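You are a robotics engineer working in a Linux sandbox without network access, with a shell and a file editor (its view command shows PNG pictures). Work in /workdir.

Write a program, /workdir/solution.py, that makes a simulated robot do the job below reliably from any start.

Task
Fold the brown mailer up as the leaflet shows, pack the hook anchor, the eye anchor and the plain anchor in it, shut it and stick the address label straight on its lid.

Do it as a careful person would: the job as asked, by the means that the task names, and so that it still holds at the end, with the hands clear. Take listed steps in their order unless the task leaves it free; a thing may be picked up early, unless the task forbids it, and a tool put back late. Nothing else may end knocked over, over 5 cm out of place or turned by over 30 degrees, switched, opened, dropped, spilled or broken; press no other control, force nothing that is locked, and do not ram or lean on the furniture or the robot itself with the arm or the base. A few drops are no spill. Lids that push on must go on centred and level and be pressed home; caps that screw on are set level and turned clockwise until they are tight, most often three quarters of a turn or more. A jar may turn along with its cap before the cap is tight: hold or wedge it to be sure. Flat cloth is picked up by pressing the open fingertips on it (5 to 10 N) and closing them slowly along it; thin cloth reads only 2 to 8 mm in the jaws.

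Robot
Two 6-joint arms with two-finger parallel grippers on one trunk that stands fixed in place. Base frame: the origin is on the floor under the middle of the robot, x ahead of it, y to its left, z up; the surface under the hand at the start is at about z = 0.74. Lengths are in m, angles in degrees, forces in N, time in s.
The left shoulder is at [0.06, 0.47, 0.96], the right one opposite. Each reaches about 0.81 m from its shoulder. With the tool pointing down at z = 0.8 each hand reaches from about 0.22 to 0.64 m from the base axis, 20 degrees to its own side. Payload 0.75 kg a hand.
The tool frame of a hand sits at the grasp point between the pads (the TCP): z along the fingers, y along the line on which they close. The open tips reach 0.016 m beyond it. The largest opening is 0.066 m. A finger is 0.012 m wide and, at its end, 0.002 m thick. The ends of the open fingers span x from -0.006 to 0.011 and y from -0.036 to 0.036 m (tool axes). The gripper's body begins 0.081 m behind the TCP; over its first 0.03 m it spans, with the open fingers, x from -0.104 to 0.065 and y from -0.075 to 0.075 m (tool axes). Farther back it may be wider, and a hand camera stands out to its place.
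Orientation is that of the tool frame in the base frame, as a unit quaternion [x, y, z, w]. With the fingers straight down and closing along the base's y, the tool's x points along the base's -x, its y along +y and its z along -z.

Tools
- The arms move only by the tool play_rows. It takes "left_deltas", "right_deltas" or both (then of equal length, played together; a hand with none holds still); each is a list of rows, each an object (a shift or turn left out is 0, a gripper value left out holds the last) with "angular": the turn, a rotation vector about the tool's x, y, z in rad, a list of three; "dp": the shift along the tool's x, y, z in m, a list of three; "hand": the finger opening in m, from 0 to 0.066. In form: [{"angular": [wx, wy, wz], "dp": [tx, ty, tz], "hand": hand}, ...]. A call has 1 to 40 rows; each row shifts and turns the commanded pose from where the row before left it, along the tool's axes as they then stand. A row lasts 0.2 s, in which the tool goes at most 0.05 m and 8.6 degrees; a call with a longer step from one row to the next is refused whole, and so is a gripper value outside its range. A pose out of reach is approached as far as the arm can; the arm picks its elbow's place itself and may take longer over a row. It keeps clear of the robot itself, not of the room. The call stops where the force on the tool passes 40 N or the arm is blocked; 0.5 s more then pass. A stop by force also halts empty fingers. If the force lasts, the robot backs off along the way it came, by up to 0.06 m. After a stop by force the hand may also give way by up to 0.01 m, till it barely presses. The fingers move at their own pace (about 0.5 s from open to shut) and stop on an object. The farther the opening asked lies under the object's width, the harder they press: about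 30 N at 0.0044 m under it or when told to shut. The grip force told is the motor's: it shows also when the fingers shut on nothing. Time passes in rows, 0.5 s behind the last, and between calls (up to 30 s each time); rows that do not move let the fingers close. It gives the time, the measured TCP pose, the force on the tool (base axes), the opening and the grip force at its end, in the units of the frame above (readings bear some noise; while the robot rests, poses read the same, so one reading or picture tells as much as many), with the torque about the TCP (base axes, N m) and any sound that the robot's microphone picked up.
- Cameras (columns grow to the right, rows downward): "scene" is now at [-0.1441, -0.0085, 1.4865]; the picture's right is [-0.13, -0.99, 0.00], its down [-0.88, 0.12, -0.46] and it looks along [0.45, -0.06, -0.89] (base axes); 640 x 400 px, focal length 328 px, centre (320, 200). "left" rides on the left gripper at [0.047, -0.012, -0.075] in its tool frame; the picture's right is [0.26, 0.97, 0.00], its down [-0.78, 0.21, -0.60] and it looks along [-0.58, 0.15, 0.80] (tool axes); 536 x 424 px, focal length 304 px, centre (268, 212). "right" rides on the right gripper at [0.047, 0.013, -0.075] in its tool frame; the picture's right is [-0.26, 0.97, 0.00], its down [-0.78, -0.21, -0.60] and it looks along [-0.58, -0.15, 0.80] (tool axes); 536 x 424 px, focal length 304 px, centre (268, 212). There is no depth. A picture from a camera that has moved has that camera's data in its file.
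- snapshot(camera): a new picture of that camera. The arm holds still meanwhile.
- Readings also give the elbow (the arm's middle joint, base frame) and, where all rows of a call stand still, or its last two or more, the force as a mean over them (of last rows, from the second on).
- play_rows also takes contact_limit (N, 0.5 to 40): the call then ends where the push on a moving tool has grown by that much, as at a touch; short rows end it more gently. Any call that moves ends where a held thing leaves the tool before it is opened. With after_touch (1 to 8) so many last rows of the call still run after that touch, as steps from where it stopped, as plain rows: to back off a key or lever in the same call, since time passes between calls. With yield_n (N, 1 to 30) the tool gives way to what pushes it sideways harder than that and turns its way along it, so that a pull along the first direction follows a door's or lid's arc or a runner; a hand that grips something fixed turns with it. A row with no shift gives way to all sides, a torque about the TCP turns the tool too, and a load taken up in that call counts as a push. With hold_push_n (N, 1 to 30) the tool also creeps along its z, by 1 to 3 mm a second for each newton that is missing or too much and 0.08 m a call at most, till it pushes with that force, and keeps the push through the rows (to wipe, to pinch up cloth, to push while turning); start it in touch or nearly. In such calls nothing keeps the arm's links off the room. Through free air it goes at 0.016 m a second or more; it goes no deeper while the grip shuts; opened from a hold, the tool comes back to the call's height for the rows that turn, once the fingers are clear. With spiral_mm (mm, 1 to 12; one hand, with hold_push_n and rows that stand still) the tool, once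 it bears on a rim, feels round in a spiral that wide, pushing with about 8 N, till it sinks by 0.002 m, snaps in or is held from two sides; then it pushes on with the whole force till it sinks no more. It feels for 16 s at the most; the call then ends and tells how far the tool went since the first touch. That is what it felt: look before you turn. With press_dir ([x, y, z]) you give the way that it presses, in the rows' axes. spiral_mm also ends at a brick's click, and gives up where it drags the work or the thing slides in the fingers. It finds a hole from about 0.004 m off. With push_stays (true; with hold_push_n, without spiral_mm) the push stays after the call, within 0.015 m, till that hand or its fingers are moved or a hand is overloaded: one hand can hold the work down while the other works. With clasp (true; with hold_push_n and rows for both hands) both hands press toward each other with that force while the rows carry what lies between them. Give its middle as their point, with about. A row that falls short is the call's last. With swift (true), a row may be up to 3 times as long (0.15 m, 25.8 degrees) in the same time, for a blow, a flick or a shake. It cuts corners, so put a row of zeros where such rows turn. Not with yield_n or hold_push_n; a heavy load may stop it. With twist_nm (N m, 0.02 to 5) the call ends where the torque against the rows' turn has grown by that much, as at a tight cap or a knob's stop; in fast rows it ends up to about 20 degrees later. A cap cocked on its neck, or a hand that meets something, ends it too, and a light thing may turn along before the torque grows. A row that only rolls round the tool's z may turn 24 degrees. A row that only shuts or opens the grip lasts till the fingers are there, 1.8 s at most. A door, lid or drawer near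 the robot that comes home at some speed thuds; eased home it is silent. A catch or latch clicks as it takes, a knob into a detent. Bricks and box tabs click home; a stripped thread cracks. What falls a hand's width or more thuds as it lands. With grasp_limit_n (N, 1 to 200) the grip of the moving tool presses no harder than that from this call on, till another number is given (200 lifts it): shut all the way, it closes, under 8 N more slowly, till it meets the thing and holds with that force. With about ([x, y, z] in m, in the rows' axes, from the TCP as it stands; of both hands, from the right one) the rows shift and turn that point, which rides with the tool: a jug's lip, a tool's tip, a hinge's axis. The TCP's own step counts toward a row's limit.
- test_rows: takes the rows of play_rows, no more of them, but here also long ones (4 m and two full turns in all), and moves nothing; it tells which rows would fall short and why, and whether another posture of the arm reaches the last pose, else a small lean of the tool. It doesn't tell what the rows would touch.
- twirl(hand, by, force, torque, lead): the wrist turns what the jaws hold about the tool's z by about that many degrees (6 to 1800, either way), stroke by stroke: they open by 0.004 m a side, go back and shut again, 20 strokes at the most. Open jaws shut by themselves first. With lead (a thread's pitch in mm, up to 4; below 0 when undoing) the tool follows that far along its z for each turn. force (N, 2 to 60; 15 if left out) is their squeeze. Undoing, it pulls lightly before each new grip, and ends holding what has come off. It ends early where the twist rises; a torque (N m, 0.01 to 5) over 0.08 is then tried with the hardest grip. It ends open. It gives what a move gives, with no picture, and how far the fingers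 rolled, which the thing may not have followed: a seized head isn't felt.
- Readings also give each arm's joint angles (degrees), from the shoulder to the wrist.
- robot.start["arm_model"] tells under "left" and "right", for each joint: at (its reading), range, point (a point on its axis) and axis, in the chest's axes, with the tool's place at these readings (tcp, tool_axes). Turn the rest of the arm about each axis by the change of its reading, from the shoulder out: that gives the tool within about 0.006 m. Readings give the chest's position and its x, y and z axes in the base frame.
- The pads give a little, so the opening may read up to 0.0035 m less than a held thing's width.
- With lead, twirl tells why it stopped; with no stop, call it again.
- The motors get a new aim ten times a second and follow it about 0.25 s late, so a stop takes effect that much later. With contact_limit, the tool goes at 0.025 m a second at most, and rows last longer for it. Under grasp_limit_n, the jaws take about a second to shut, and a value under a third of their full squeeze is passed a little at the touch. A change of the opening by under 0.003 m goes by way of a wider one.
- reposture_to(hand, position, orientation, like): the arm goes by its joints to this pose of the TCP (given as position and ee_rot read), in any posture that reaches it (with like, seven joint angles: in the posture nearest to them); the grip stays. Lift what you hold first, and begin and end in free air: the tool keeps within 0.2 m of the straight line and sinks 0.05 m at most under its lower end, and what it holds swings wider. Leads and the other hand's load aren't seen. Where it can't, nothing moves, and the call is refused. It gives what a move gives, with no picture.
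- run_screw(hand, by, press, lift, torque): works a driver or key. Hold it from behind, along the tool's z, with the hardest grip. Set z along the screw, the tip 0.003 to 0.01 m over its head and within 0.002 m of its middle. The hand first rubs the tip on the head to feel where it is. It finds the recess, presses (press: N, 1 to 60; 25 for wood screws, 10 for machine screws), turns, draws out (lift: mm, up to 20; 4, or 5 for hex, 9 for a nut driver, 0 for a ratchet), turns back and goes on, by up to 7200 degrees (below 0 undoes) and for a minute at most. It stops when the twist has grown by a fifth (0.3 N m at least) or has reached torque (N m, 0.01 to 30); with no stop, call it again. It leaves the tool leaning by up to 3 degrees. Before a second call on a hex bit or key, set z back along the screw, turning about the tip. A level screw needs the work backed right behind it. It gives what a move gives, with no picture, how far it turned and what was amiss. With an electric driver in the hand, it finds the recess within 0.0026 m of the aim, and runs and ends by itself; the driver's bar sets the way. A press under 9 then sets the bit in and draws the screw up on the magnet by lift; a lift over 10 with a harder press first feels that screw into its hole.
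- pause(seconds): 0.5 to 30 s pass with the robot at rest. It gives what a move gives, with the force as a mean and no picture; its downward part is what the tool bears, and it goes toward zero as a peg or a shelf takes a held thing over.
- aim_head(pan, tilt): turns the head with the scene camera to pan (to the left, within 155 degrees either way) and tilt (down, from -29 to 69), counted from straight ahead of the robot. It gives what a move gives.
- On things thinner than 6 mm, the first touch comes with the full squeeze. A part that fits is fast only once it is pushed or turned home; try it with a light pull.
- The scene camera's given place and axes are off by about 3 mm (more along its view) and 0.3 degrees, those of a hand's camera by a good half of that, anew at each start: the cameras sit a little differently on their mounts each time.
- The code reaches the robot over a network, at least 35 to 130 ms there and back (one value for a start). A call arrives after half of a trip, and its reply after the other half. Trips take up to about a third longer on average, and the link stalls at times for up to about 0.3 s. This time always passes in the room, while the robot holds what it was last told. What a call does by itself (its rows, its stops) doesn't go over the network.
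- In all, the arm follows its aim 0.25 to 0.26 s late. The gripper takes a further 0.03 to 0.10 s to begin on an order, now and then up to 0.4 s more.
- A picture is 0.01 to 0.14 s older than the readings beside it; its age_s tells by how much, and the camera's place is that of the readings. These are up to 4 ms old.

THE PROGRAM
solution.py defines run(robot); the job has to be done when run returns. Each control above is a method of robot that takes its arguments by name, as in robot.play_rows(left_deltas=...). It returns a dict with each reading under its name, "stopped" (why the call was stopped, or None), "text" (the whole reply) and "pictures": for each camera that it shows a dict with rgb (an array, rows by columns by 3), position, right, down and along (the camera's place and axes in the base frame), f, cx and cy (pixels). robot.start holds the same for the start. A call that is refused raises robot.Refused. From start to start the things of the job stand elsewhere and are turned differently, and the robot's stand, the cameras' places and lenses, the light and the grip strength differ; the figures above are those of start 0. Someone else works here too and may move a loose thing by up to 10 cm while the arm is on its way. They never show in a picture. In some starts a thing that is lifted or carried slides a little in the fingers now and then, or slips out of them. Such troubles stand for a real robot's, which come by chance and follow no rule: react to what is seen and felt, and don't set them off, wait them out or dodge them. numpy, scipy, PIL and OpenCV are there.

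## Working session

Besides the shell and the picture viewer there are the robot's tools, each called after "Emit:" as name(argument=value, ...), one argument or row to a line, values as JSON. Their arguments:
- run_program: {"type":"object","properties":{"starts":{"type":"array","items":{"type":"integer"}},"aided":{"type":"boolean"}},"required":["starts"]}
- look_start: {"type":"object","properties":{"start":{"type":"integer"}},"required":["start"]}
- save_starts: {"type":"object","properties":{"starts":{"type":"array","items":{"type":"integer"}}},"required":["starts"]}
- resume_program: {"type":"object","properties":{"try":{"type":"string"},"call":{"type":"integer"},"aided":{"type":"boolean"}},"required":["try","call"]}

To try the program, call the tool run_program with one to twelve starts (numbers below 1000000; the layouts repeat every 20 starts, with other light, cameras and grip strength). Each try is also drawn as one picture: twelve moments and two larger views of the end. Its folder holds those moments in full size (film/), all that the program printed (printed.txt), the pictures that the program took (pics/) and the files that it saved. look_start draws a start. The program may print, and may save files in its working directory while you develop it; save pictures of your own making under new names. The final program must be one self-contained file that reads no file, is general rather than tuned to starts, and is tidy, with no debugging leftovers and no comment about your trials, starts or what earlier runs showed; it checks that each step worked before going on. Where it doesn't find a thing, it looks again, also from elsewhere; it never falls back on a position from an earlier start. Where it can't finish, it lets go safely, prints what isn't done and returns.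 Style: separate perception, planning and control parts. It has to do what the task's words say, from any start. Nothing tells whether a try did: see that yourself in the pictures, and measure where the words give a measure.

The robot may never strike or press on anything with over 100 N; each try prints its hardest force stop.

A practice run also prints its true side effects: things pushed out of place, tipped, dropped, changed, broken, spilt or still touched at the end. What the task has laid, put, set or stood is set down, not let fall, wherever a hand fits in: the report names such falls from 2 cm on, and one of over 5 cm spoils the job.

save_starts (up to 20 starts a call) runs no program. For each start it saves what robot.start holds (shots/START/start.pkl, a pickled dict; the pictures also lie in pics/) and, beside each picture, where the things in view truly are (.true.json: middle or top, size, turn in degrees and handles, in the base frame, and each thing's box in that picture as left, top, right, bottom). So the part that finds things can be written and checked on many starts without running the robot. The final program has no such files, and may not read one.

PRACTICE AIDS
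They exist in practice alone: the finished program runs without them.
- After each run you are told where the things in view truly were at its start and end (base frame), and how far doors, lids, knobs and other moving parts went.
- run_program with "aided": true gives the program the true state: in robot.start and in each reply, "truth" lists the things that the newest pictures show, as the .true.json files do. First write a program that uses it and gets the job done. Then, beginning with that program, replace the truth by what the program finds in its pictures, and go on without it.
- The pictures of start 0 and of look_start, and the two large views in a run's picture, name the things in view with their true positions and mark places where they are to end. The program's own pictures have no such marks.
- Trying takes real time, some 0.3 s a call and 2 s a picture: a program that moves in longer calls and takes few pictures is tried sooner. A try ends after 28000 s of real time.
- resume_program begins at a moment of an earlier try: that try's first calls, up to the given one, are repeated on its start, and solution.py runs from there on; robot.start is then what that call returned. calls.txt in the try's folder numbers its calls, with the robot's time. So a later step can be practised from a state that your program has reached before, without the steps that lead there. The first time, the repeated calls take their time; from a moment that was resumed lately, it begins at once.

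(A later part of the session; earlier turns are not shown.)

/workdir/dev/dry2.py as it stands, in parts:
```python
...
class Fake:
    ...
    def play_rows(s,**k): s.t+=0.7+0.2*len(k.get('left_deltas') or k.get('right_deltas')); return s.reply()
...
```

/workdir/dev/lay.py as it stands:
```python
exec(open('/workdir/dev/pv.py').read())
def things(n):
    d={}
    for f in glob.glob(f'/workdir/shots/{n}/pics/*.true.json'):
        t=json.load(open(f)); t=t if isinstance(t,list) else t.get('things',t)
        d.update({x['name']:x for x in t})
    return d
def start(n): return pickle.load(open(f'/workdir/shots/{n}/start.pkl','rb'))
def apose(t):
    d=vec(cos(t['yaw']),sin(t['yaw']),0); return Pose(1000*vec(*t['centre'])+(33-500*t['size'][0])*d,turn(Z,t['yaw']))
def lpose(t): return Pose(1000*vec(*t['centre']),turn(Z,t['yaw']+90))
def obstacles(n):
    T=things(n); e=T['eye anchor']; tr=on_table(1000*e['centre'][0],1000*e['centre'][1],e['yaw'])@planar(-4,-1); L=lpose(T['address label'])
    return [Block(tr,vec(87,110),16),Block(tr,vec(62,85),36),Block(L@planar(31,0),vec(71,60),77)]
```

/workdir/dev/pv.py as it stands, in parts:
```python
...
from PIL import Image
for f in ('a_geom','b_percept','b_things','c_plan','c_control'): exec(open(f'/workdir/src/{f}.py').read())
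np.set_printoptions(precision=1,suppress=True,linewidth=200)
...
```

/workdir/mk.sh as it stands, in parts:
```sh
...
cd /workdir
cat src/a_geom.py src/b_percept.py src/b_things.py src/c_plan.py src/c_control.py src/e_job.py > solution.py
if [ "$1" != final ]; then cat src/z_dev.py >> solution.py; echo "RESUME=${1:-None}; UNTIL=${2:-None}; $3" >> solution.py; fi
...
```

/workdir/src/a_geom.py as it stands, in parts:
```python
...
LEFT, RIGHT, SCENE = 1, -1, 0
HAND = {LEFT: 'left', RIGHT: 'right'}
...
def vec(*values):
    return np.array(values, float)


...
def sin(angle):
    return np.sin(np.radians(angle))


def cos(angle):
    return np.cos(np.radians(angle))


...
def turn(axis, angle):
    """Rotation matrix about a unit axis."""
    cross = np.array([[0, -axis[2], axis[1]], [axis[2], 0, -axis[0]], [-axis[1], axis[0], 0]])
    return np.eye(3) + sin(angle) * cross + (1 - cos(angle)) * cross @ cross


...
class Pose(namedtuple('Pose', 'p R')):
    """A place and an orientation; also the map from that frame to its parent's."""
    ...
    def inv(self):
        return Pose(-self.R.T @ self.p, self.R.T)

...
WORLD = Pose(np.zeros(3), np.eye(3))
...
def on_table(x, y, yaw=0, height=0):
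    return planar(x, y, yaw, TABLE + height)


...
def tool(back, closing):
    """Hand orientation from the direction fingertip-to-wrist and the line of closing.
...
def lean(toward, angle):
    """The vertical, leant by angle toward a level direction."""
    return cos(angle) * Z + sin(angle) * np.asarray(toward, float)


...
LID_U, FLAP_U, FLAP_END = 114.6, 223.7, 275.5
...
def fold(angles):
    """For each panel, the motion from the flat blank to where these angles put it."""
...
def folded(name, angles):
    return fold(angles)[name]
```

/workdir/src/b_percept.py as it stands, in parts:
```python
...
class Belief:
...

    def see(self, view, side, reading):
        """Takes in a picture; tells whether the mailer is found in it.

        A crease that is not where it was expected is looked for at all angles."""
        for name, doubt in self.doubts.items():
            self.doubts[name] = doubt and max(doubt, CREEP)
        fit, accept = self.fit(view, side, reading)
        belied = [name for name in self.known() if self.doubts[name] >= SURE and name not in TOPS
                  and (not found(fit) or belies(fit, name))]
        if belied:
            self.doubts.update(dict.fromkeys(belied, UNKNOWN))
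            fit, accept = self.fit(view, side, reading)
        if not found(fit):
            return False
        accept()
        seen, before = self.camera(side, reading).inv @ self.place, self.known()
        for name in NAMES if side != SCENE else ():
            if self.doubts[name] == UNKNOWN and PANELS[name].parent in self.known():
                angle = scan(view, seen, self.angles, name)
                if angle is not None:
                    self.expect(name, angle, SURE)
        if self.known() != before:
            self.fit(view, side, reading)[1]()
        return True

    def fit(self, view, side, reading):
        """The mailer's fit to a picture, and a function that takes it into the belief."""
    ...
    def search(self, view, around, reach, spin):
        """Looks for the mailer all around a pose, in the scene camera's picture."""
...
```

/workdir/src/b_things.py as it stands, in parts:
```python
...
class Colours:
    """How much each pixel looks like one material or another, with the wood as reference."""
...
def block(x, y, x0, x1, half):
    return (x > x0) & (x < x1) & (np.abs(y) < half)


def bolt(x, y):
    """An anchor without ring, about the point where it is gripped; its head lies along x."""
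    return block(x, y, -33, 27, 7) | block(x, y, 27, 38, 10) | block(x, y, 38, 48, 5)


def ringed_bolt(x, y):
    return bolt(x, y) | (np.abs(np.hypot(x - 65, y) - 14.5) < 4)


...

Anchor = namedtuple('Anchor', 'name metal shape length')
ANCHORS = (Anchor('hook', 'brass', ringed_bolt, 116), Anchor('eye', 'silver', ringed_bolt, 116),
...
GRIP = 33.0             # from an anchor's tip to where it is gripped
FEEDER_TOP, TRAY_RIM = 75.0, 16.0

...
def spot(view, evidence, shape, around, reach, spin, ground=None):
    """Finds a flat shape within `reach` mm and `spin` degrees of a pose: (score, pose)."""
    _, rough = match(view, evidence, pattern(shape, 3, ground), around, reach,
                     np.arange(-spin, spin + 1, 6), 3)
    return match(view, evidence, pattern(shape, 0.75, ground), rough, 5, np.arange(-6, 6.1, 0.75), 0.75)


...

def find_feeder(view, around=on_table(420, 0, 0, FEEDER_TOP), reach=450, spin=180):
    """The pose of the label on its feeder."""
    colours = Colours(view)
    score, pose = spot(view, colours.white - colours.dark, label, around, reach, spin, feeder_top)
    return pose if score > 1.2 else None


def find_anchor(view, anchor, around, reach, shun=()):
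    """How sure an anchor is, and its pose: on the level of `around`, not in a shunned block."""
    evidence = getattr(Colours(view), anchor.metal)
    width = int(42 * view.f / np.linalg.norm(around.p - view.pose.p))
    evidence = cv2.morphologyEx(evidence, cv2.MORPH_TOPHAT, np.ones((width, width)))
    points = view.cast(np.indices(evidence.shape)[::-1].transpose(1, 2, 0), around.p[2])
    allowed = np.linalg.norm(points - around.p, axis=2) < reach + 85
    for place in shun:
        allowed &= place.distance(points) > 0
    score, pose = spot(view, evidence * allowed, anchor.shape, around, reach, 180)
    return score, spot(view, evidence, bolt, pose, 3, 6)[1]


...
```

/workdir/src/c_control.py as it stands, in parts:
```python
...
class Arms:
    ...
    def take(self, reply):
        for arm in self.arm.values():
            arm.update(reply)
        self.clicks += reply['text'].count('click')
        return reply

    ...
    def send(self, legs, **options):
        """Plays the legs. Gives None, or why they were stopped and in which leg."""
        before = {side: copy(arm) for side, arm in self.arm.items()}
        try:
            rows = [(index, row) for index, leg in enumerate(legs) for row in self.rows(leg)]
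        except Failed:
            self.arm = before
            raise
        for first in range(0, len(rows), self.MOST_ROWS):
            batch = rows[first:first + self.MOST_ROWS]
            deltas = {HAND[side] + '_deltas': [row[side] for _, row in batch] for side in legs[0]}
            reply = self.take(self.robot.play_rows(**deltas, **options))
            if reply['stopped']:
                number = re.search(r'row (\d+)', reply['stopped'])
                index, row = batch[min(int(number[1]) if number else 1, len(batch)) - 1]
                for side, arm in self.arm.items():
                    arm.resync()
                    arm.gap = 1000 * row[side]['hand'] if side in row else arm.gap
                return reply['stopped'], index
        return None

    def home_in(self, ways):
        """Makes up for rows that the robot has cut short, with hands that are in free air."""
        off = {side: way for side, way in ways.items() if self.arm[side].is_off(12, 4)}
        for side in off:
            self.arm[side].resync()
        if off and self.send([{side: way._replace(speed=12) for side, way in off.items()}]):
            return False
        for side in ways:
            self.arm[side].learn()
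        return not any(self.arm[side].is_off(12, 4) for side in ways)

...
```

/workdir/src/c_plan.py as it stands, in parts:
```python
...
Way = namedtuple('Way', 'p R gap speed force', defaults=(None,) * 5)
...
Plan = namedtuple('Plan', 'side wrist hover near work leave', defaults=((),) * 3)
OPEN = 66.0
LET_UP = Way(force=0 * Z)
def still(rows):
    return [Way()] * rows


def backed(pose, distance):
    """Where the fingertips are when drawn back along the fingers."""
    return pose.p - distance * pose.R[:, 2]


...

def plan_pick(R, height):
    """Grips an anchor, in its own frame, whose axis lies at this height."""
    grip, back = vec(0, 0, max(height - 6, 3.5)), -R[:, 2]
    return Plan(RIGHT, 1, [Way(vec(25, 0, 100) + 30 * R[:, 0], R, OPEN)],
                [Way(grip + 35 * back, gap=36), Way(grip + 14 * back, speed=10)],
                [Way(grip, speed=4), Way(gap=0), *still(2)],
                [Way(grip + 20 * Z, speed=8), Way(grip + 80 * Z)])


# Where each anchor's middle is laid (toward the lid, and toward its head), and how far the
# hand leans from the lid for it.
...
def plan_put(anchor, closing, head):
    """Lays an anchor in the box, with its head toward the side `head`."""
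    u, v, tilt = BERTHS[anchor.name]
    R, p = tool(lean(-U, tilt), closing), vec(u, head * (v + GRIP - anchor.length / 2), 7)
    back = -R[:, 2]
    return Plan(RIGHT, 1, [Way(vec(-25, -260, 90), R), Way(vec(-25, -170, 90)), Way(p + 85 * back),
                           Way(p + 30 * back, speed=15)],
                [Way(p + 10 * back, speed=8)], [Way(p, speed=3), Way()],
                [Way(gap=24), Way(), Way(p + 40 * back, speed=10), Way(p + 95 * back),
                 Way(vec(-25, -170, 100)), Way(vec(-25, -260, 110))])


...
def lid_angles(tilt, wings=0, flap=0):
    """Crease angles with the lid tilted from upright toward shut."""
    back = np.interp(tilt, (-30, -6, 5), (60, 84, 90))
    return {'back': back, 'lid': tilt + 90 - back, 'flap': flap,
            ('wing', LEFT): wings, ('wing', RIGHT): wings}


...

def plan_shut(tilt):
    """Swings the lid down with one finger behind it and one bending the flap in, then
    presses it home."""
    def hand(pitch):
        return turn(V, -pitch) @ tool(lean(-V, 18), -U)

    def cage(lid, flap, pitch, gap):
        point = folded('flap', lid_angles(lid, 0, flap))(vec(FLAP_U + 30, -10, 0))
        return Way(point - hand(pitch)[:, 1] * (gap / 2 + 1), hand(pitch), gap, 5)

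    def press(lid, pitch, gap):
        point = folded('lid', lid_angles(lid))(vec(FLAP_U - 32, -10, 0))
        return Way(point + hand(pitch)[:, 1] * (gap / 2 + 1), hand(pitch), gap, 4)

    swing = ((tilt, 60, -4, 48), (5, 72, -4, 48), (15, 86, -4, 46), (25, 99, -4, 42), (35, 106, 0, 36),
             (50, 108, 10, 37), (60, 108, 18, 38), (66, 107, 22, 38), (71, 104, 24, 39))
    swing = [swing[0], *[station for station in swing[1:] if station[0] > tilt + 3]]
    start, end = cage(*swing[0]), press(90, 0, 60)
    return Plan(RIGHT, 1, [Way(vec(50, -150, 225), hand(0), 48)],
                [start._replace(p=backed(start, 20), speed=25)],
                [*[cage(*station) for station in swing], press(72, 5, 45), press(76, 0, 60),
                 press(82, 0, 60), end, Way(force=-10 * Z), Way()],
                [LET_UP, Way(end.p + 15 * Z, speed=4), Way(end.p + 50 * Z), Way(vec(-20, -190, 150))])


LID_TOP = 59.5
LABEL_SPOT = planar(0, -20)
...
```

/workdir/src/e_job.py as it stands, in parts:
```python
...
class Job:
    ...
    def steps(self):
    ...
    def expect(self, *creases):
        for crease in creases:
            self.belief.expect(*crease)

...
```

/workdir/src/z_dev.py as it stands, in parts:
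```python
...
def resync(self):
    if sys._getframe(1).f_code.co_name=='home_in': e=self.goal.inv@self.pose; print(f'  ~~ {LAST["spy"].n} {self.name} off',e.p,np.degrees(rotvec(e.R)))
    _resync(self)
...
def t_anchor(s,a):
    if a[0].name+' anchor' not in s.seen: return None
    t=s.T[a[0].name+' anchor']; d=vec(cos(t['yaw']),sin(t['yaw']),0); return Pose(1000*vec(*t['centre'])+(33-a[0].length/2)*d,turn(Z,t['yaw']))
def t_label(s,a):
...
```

View /workdir/v/a.png

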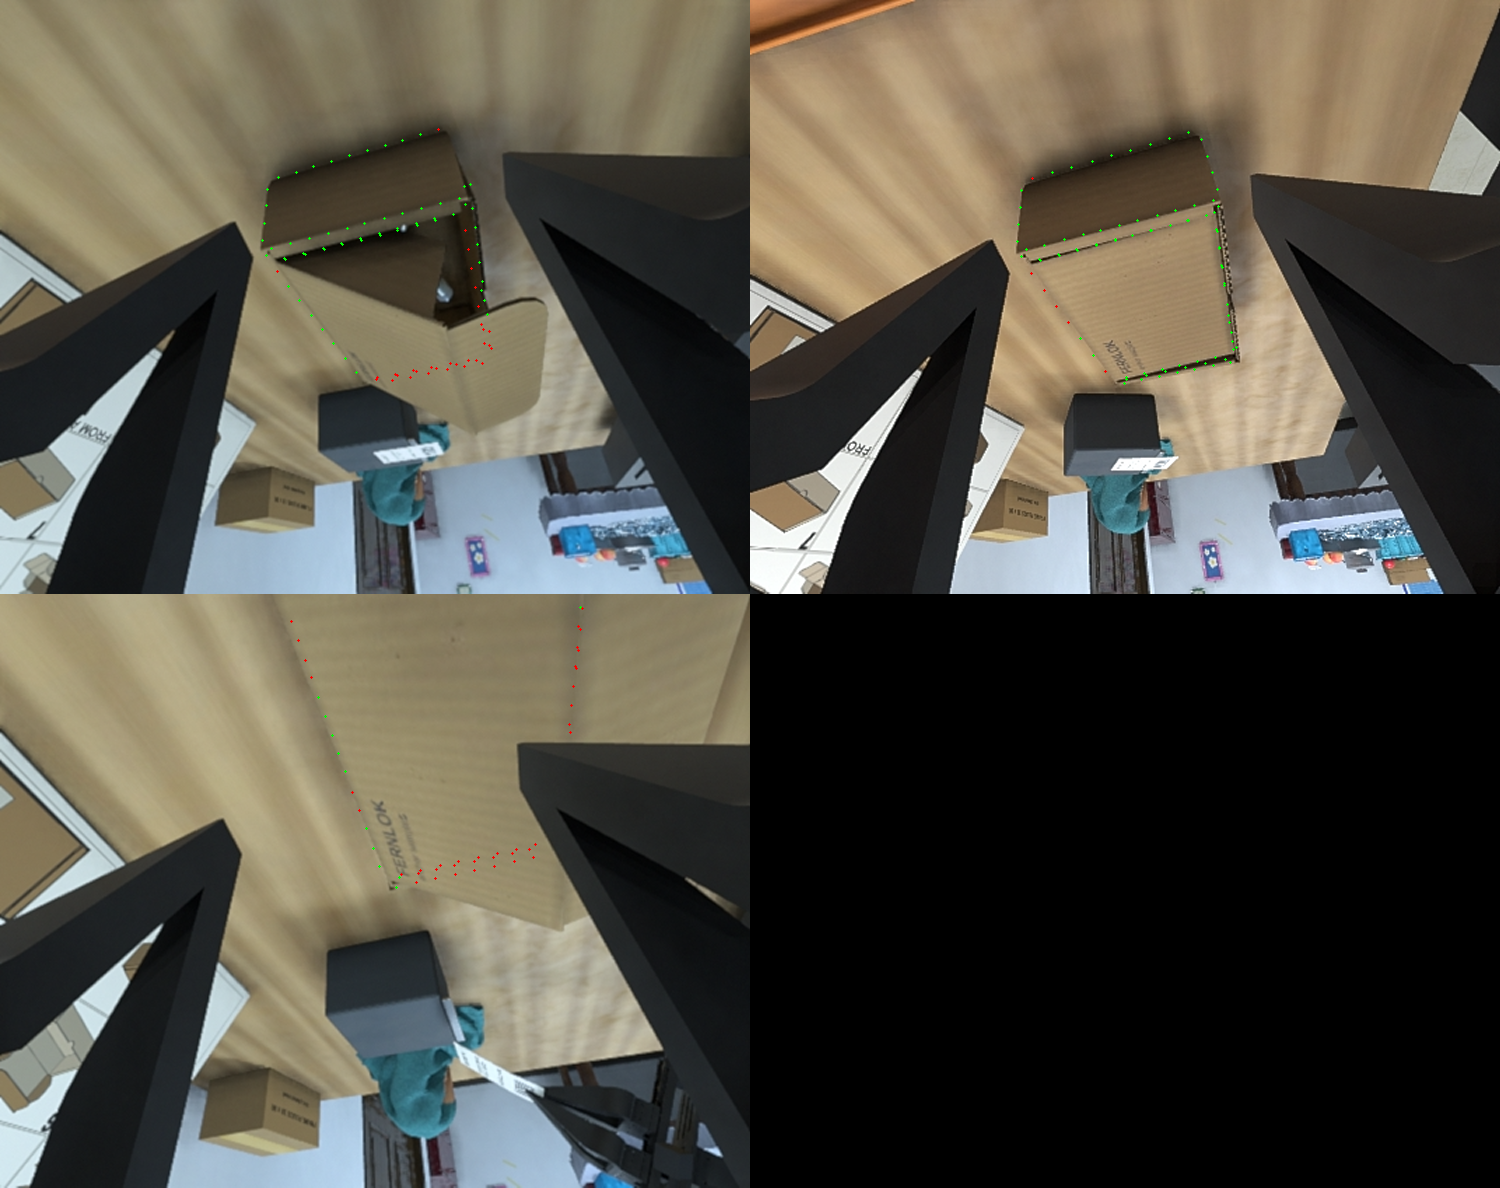

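```bash
cd /workdir; cat > dev/t_cage.py <<'E'
exec(open('/workdir/dev/lay.py').read())
def hand(pitch): return turn(V,-pitch)@tool(lean(-V,18),-U)
def st(lid,flap,r,pitch,gap):
    F=fold(lid_angles(lid,0,flap)); p=F['flap'](vec(FLAP_U+r,-10,0)); y=hand(pitch)[:,1]
    back=p-y*(gap+1); lb=F['lid'].inv(back); tip=F['flap'](vec(FLAP_END,0,0))
    need=(F['lid'].inv(p)[2])/((F['lid'].R.T@y)[2])-1
    print(f'lid{lid:4} T{flap:4} r{r} pitch{pitch:3} gap{gap:3} need{need:5.1f} front({p[0]:.0f},{p[2]:.0f}) back: {FLAP_U-lb[0]:.0f} from crease, {-lb[2]:.1f} off; flap tip({tip[0]:.1f},{tip[2]:.1f})')
for s in ((-6,60,-4,48),(5,72,-4,48),(15,86,-4,46),(25,99,-4,42),(35,106,0,36),(50,108,10,37),(60,108,18,38),(66,107,22,38),(71,104,24,39)): st(s[0],s[1],30,*s[2:])
print()
for s in ((25,99,32,-4,42),(35,106,37,0,41),(45,112,42,8,46),(54,114,42,15,48),(62,114,42,22,49),(66,113,39,24,48),(71,108,32,24,42)): st(*s)
E
python3 dev/t_cage.py; d=$(ls -d runs/063*start2); grep -A3 -E '^40[2-6] ' $d/trace.txt | cut -c1-260
```

```text
lid  -6 T  60 r30 pitch -4 gap 48 need 25.7 front(51,187) back: -18 from crease, 22.2 off; flap tip(33.0,199.4)
lid   5 T  72 r30 pitch -4 gap 48 need 28.9 front(18,176) back: -3 from crease, 18.8 off; flap tip(-3.1,181.4)
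lid  15 T  86 r30 pitch -4 gap 46 need 32.1 front(-1,161) back: 12 from crease, 13.1 off; flap tip(-22.9,156.6)
lid  25 T  99 r30 pitch -4 gap 42 need 34.9 front(-15,143) back: 24 from crease, 6.2 off; flap tip(-33.4,130.8)
lid  35 T 106 r30 pitch  0 gap 36 need 36.5 front(-26,127) back: 28 from crease, -0.4 off; flap tip(-39.8,109.7)
lid  50 T 108 r30 pitch 10 gap 37 need 38.8 front(-40,102) back: 32 from crease, -1.4 off; flap tip(-47.9,82.3)
lid  60 T 108 r30 pitch 18 gap 38 need 40.0 front(-46,85) back: 34 from crease, -1.5 off; flap tip(-50.2,63.8)
lid  66 T 107 r30 pitch 22 gap 38 need 41.6 front(-48,74) back: 34 from crease, -2.6 off; flap tip(-51.0,52.7)
lid  71 T 104 r30 pitch 24 gap 39 need 44.4 front(-51,65) back: 35 from crease, -3.7 off; flap tip(-52.7,43.6)

lid  25 T  99 r32 pitch -4 gap 42 need 37.1 front(-17,142) back: 24 from crease, 4.3 off; flap tip(-33.4,130.8)
lid  35 T 106 r37 pitch  0 gap 41 need 44.8 front(-31,121) back: 33 from crease, -3.1 off; flap tip(-39.8,109.7)
lid  45 T 112 r42 pitch  8 gap 46 need 50.3 front(-38,99) back: 43 from crease, -3.5 off; flap tip(-42.3,89.6)
lid  54 T 114 r42 pitch 15 gap 48 need 51.1 front(-42,83) back: 47 from crease, -2.4 off; flap tip(-44.0,73.4)
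lid  62 T 114 r42 pitch 22 gap 49 need 51.8 front(-44,69) back: 48 from crease, -2.2 off; flap tip(-44.9,59.3)
lid  66 T 113 r39 pitch 24 gap 48 need 50.1 front(-45,65) back: 47 from crease, -1.6 off; flap tip(-45.6,52.2)
lid  71 T 108 r32 pitch 24 gap 42 need 46.5 front(-49,63) back: 40 from crease, -3.1 off; flap tip(-49.1,43.4)
402 play_rows t=1304
   l [-78.6 441.9 263. ] e[-0.1  0.1  4.1] F[-0.2  0.1 -2.7] w66.2 q[  9. -15. 113.   1.  81.   9.] c-q[ 0.  -1.  -0.4 -0.1  0.1  0.4] b[ 0.1 -1.  -0.1  0.5  0.2 -0.4]
   r [ 82.8 -14.7 201.3] e[-1.1  1.5 -2.7] F[-11.9 -10.9  -2.2] w47.5 q[ 41.  49.  33.  14.  88. -45.] c-q[ 0.  -0.8 -0.5  0.5 -0.3  0.3] b[-0.1 -0.7 -1.   0.   0.1  0.2]
    F=85~ B=84 Lid=-1 T=62 lfe=90~ rfe=89~ lbe=89~ rbe=89 Lo=90~ Ro=90 Lt=82 Rt=85 Li=97~ Ri=94 lw=98 rw=98 | brown [396. -22. 741.] -92.0  | hook  [432. -34. 753.] -85.0 39 | eye a [381. -35. 754.] -73.0 9 | plain [405.   2. 752.] -89.0 23 | addre [463. 268. 
403 play_rows t=1314
   l [-78.1 441.9 263.9] e[0.4 0.2 5. ] F[ 0.5  0.4 -1.2] w66.2 q[  9. -15. 113.   1.  81.   9.] c-q[ 0.  -1.  -0.3 -0.1  0.1  0.3] b[ 0.1 -1.  -0.1  0.5  0.2 -0.4]
   r [-35.9  -6.9  84.3] e[15.7  3.1 23.2] F[-0.2  2.1  4.4] w38.4 q[ 60.  29.  98. -22.  28. -15.] c-q[ -6.9   5.6  -8.2  34.2  15.1 -28.9] b[-0.3 -1.2 -0.3  0.3 -0.3 -0. ]
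    F=85 B=84~ Lid=67 T=88 lfe=90~ rfe=90 lbe=89~ rbe=89~ Lo=90~ Ro=90 Lt=82 Rt=84 Li=97~ Ri=95 lw=98 rw=98 | brown [399. -22. 741.] -91.0  | hook  [434. -34. 753.] -85.0 39 | eye a [383. -35. 754.] -73.0 9 | plain [406.   2. 752.] -89.0 17 | addre [463. 268. 
404 play_rows t=1318
   l [-78.1 441.9 264.2] e[0.4 0.2 5.3] F[ 1.  -0.5 -1.5] w66.2 q[  9. -15. 113.   1.  81.   9.] c-q[ 0.  -1.  -0.2 -0.1  0.   0.3] b[ 0.1 -1.  -0.1  0.5  0.2 -0.4]
   r [-47.4 -11.7  64.5] e[ 4.2 -1.7  3.4] F[-3.  -2.6 10.7] w60.4 q[ 54.  34.  89.  13.  42. -44.] c-q[-0.1  0.4  0.4 -0.1  0.5 -0.1] b[-0.3 -1.2 -0.3  0.3 -0.3 -0. ]
    F=85 B=91 Lid=85 T=39 lfe=90~ rfe=90 lbe=89~ rbe=89~ Lo=90~ Ro=90 Lt=82~ Rt=84 Li=97~ Ri=95 lw=98 rw=98 | brown [400. -23. 741.] -91.0  | hook  [434. -34. 753.] -85.0 39 | eye a [384. -36. 754.] -73.0 9 | plain [406.   2. 752.] -89.0 17 | addre [463. 268. 
405 pause t=1328
   l [-78.1 441.9 264.5] e[0.5 0.2 5.6] F[ 0.4 -1.1 -0.7] w66.2 q[  9. -15. 113.   1.  81.   9.] c-q[-0.  -0.9 -0.2 -0.1  0.1  0.3] b[ 0.1 -1.  -0.1  0.5  0.2 -0.4]
   r [-47.3 -11.8  63.8] e[ 4.3 -1.8  2.7] F[-1.3 -0.1 10.6] w60.4 q[ 54.  34.  89.  13.  42. -44.] c-q[-0.1  0.3  0.5  0.   0.4 -0.1] b[-0.3 -1.2 -0.3  0.3 -0.3 -0. ]
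    F=85 B=91 Lid=85 T=35 lfe=90~ rfe=90 lbe=89~ rbe=89~ Lo=90~ Ro=90 Lt=82~ Rt=84 Li=97~ Ri=95 lw=98 rw=98 | brown [400. -23. 741.] -91.0  | hook  [434. -34. 753.] -85.0 39 | eye a [384. -36. 754.] -73.0 9 | plain [406.   2. 752.] -89.0 17 | addre [463. 268. 
406 play_rows t=1332
   l [-78.1 441.9 264.6] e[0.5 0.2 5.7] F[ 0.9 -0.7 -0.9] w66.2 q[  9. -15. 113.   1.  81.   9.] c-q[-0.  -0.9 -0.2 -0.1  0.1  0.3] b[ 0.1 -1.  -0.1  0.5  0.2 -0.4]
   r [ -19.6 -191.6  150.5] e[ 0.4 -1.6  0.5] F[ 7.2  5.5 -2. ] w60.1 q[ 33.   8. 112.  18.  51. -65.] c-q[-0.4 -1.4 -0.2  0.2  0.4 -0.5] b[-0.3 -1.2 -0.3  0.3 -0.3 -0. ]
    F=85 B=91~ Lid=53 T=49 lfe=90~ rfe=90 lbe=89~ rbe=90 Lo=90~ Ro=90 Lt=82~ Rt=84 Li=97~ Ri=95 lw=98~ rw=98 | brown [399. -23. 741.] -91.0  | hook  [434. -34. 753.] -85.0 39 | eye a [384. -36. 754.] -73.0 9 | plain [406.   2. 752.] -89.0 18 | addre [463. 268.
```

```bash
cd /workdir; d=$(ls -d runs/063*start2); grep -A3 -E '^41[0-6] ' $d/trace.txt | grep -v '^   r ' | cut -c1-230 | sed 's/F=85.*| brown/| brown/' ; grep -A3 -E '^41[3-5] ' $d/trace.txt | grep -o 'addre.*'; ls $d/pics | tail -12
```

```text
410 reposture_to t=1342
   l [-74.6 -53.6 102.2] e[  66.4 -199.5  -82.8] F[1.1 1.1 2.8] w66.2 q[ 58.   3. 134.  94. -43.  34.] c-q[-48.4 -19.3 -20.5 -92.  124.4 -24.8] b[ 0.1 -1.  -0.1  0.5  0.2 -0.4]
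    | brown [399. -23. 741.] -91.0  | hook  [434. -34. 753.] -85.0 39 | eye a [384. -36. 754.] -73.0 9 | plain [406.   2. 75
411 play_rows t=1344
   l [-49.6   1.2  28.9] e[-1.6  1.2 -1.1] F[1.3 0.4 4.8] w66.2 q[ 46.  14. 141.  62. -41.  64.] c-q[ 0.6 -0.  -0.3  0.2 -0.5 -0. ] b[ 0.  -0.8 -0.5  0.   0.   0. ]
    | brown [399. -23. 741.] -91.0  | hook  [434. -34. 753.] -85.0 39 | eye a [384. -36. 754.] -73.0 9 | plain [406.   2. 7
413 play_rows t=1346
   l [-39.   -1.1   1.7] e[ 3.  -1.1  1.7] F[-3.2  2.1  4.5] w30.3 q[ 45.  22. 140.  56. -45.  72.] c-q[-0.2 -0.2 -0.8 -0.2 -0.2  0.1] b[ 0.1 -0.7 -0.7  0.3 -0.2 -0.3]
    | brown [399. -23. 741.] -91.0  | eye a [384. -36. 754.] -73.0 9 | addre [463. 268. 815.] -92.0  | orang [ 402. -356.  74
414 play_rows t=1348
   l [-24.5  -2.5   6.6] e[ 3.5 -2.5  6.6] F[-7.1  3.4 12.2] w0.5 q[ 43.  22. 138.  54. -44.  70.] c-q[-0.3  0.4 -0.5 -0.3  0.5 -0.1] b[ 0.2 -0.8 -0.4  0.1 -0.  -0.3]
    | brown [399. -23. 741.] -91.0  | eye a [384. -36. 754.] -73.0 9 | addre [465. 268. 822.] -92.0  | orang [ 402. -356.  74
415 play_rows t=1352
   l [-62.4  -0.   68.6] e[-2.4 -0.  -1.4] F[ 4.3 -4.3 -5.7] w0.4 q[ 48.   5. 143.  73. -39.  51.] c-q[ 0.4 -1.2 -0.1  0.3 -0.1 -0.7] b[ 0.2 -0.8 -0.4  0.1 -0.  -0.3]
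    | brown [399. -23. 741.] -91.0  | eye a [384. -36. 754.] -73.0 9 | addre [422. 271. 868.] -92.0 38 | orang [ 402. -356.  
416 play_rows t=1356
   l [-11.7 295.4 142.1] e[-3.3 -0.2 -1.7] F[ 4.4 -2.9 -5.3] w0.4 q[ 49.   4. 143.  74. -39.  51.] c-q[ 0.2 -1.2 -0.2  0.  -0.1 -0.5] b[ 0.2 -0.8 -0.4  0.1 -0.  -0.3]
    | brown [399. -23. 741.] -91.0  | eye a [384. -36. 754.] -73.0 9 | addre [421. 272. 868.] -92.0 38 | label [506. 267. 777.]
addre [463. 268. 815.] -92.0  | orang [ 402. -356.  748.] -83.0  | label [506. 267. 777.] -92.0 
addre [465. 268. 822.] -92.0  | orang [ 402. -356.  748.] -83.0  | label [506. 267. 777.] -92.0 
addre [422. 271. 868.] -92.0 38 | orang [ 402. -356.  748.] -83.0  | label [506. 267. 777.] -92.0 
442_right.json
442_right.png
444_scene.json
444_scene.png
447_left.json
447_left.png
452_right.json
452_right.png
457_scene.json
457_scene.png
459_right.json
459_right.png
```

```bash
cd /workdir; cat > /tmp/ed1.py <<'E'
import re
def sub(f,a,b,n=1):
    p=f'/workdir/src/{f}.py'; s=open(p).read()
    assert s.count(a)==n,(f,a[:60],s.count(a))
    open(p,'w').write(s.replace(a,b))
def between(f,a,b,new):
    p=f'/workdir/src/{f}.py'; s=open(p).read()
    i=s.index(a); j=s.index(b,i) if b else len(s)
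    open(p,'w').write(s[:i]+new+s[j:])
E
cat > /tmp/e2.py <<'E'
exec(open('/tmp/ed1.py').read())
# anchors
sub('b_things',"block(x, y, -33, 27, 7) | block(x, y, 27, 38, 10) | block(x, y, 38, 48, 5)","block(x, y, -GRIP, 34, 7) | block(x, y, 34, 45, 10) | block(x, y, 45, 55, 5)")
sub('b_things',"np.hypot(x - 65, y)","np.hypot(x - 72, y)")
between('b_things',"Anchor = namedtuple","FEEDER_TOP, TRAY_RIM",'''# `cradled` is how an anchor lies in the tray, from the level of the tray's rim.
Anchor = namedtuple('Anchor', 'name metal shape length cradled')
TIP_UP = Pose(3.5 * Z, turn(V, 8))
ANCHORS = (Anchor('hook', 'brass', ringed_bolt, 116, TIP_UP),
           Anchor('eye', 'silver', ringed_bolt, 116, TIP_UP),
           Anchor('plain', 'silver', bolt, 80, WORLD))
GRIP = 26.0             # from an anchor's tip to where it is gripped, between the cradle's posts
''')
sub('b_things',"< reach + 85","< reach + 92")
between('b_things',"def find_feeder","def find_anchor",'''def find_feeder(view):
    """The pose of the label on its feeder."""
    colours = Colours(view)
    score, pose = spot(view, colours.white - colours.dark, label, on_table(420, 0, 0, FEEDER_TOP),
                       450, 180, feeder_top)
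    return pose if score > 1.2 else None


''')
sub('z_dev',"(33-a[0].length/2)","(GRIP-a[0].length/2)")
# belief: guesses
sub('b_percept','''    def see(self, view, side, reading):
''','''    def weigh(self, view, side, reading, guesses):
        """Expects that one of several lists of creases which fits a picture best."""
        def merit(creases):
            for crease in creases:
                self.expect(*crease)
            return self.fit(view, side, reading)[0].merit

        for crease in max(guesses, key=merit, default=()):
            self.expect(*crease)

    def see(self, view, side, reading):
''')
# control
between('c_control',"        for first in range(0, len(rows), self.MOST_ROWS):","    def home_in",'''        while rows:
            batch = rows[:self.MOST_ROWS]
            deltas = {HAND[side] + '_deltas': [row[side] for _, row in batch] for side in legs[0]}
            reply = self.take(self.robot.play_rows(**deltas, **options))
            if reply['stopped']:
                number = re.search(r'row (\\d+)', reply['stopped'])
                index, row = batch[min(int(number[1]) if number else 1, len(batch)) - 1]
                for side, arm in self.arm.items():
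                    arm.resync()
                    arm.gap = 1000 * row[side]['hand'] if side in row else arm.gap
                return reply['stopped'], index
            short = re.search(r'as far as the arm can: row (\\d+)', reply['text'])
            for side in legs[0]:
                self.arm[side].unsure |= bool(short)
            rows = rows[int(short[1]) if short else len(batch):]
        return None

''')
sub('c_control','"""Plays the legs. Gives None, or why they were stopped and in which leg."""','''"""Plays the legs. Gives None, or why they were stopped and in which leg.

        A row that falls short ends a call; the rows after it follow in the next."""''')
# planning
between('c_plan',"def plan_pick","# Where each anchor",'''def plan_pick(R, height, along=0):
    """Grips an anchor, in its own frame, whose axis lies at this height."""
    grip, back = vec(along, 0, max(height - 6, 3.5)), -R[:, 2]
    return Plan(RIGHT, 1, [Way(vec(30, 0, 100) + 30 * R[:, 0], R, OPEN)],
                [Way(grip + 35 * back, gap=36), Way(grip + 14 * back, speed=10)],
                [Way(gap=36), Way(grip, speed=4), Way(gap=0), *still(2)],
                [Way(grip + 20 * Z, speed=8), Way(grip + 80 * Z)])


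''')
sub('c_plan',"anchor.length / 2), 7)","anchor.length / 2), 8)")
between('c_plan',"def plan_shut","LID_TOP = ",'''TUCK = 114      # how far the flap is bent in to pass inside the front wall


def plan_shut(tilt, flap=60):
    """Swings the lid down with one finger behind it and one bending the flap in, then
    presses it home."""
    def hand(pitch):
        return turn(V, -pitch) @ tool(lean(-V, 18), -U)

    def cage(lid, flap, radius):
        pitch = np.interp(lid, (25, 35, 62, 66), (-4, 0, 22, 24))
        loose = np.interp(flap, (60, 86, 106), (23, 15, 0)) if lid < 65 else 0
        gap = (radius * sin(flap) + 2) / cos(lid - pitch) - 3 + loose
        point = folded('flap', lid_angles(lid, 0, flap))(vec(FLAP_U + radius, -10, 0))
        return Way(point - hand(pitch)[:, 1] * (gap / 2 + 1), hand(pitch), gap, 5)

    def press(lid, pitch, gap):
        point = folded('lid', lid_angles(lid))(vec(FLAP_U - 32, -10, 0))
        return Way(point + hand(pitch)[:, 1] * (gap / 2 + 1), hand(pitch), gap, 4)

    caged = np.clip(tilt - 3, 35, 52)
    bend = [cage(np.interp(angle, (flap, 106), (tilt, caged)), angle, np.interp(angle, (95, 106), (31, 36)))
            for angle in (flap, *steps(flap, 106, 12))]
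    end = press(90, 0, 60)
    return Plan(RIGHT, 1, [Way(vec(50, -150, 225), hand(0), 48)],
                [Way(backed(bend[0], 20), bend[0].R, bend[0].gap, 25)],
                [*bend, cage(max(caged, 45), TUCK - 2, 42), cage(53, TUCK, 42)],
                [LET_UP, Way(end.p + 15 * Z, speed=4), Way(end.p + 50 * Z), Way(vec(-20, -190, 150))]), Plan(
        RIGHT, 1, [cage(53, TUCK, 42)], [],
        [cage(62, TUCK, 42), cage(66, TUCK - 1, 39), cage(71, min(TUCK, 108), 32), press(73, 5, 48), press(76, 0, 60),
         press(82, 0, 60), end, Way(force=-10 * Z), Way()])


''')
E
python3 /tmp/e2.py; sed -n '/^TUCK/,/^LID_TOP/p' src/c_plan.py | head -5
```

```text
TUCK = 114      # how far the flap is bent in to pass inside the front wall


def plan_shut(tilt, flap=60):
    """Swings the lid down with one finger behind it and one bending the flap in, then
```

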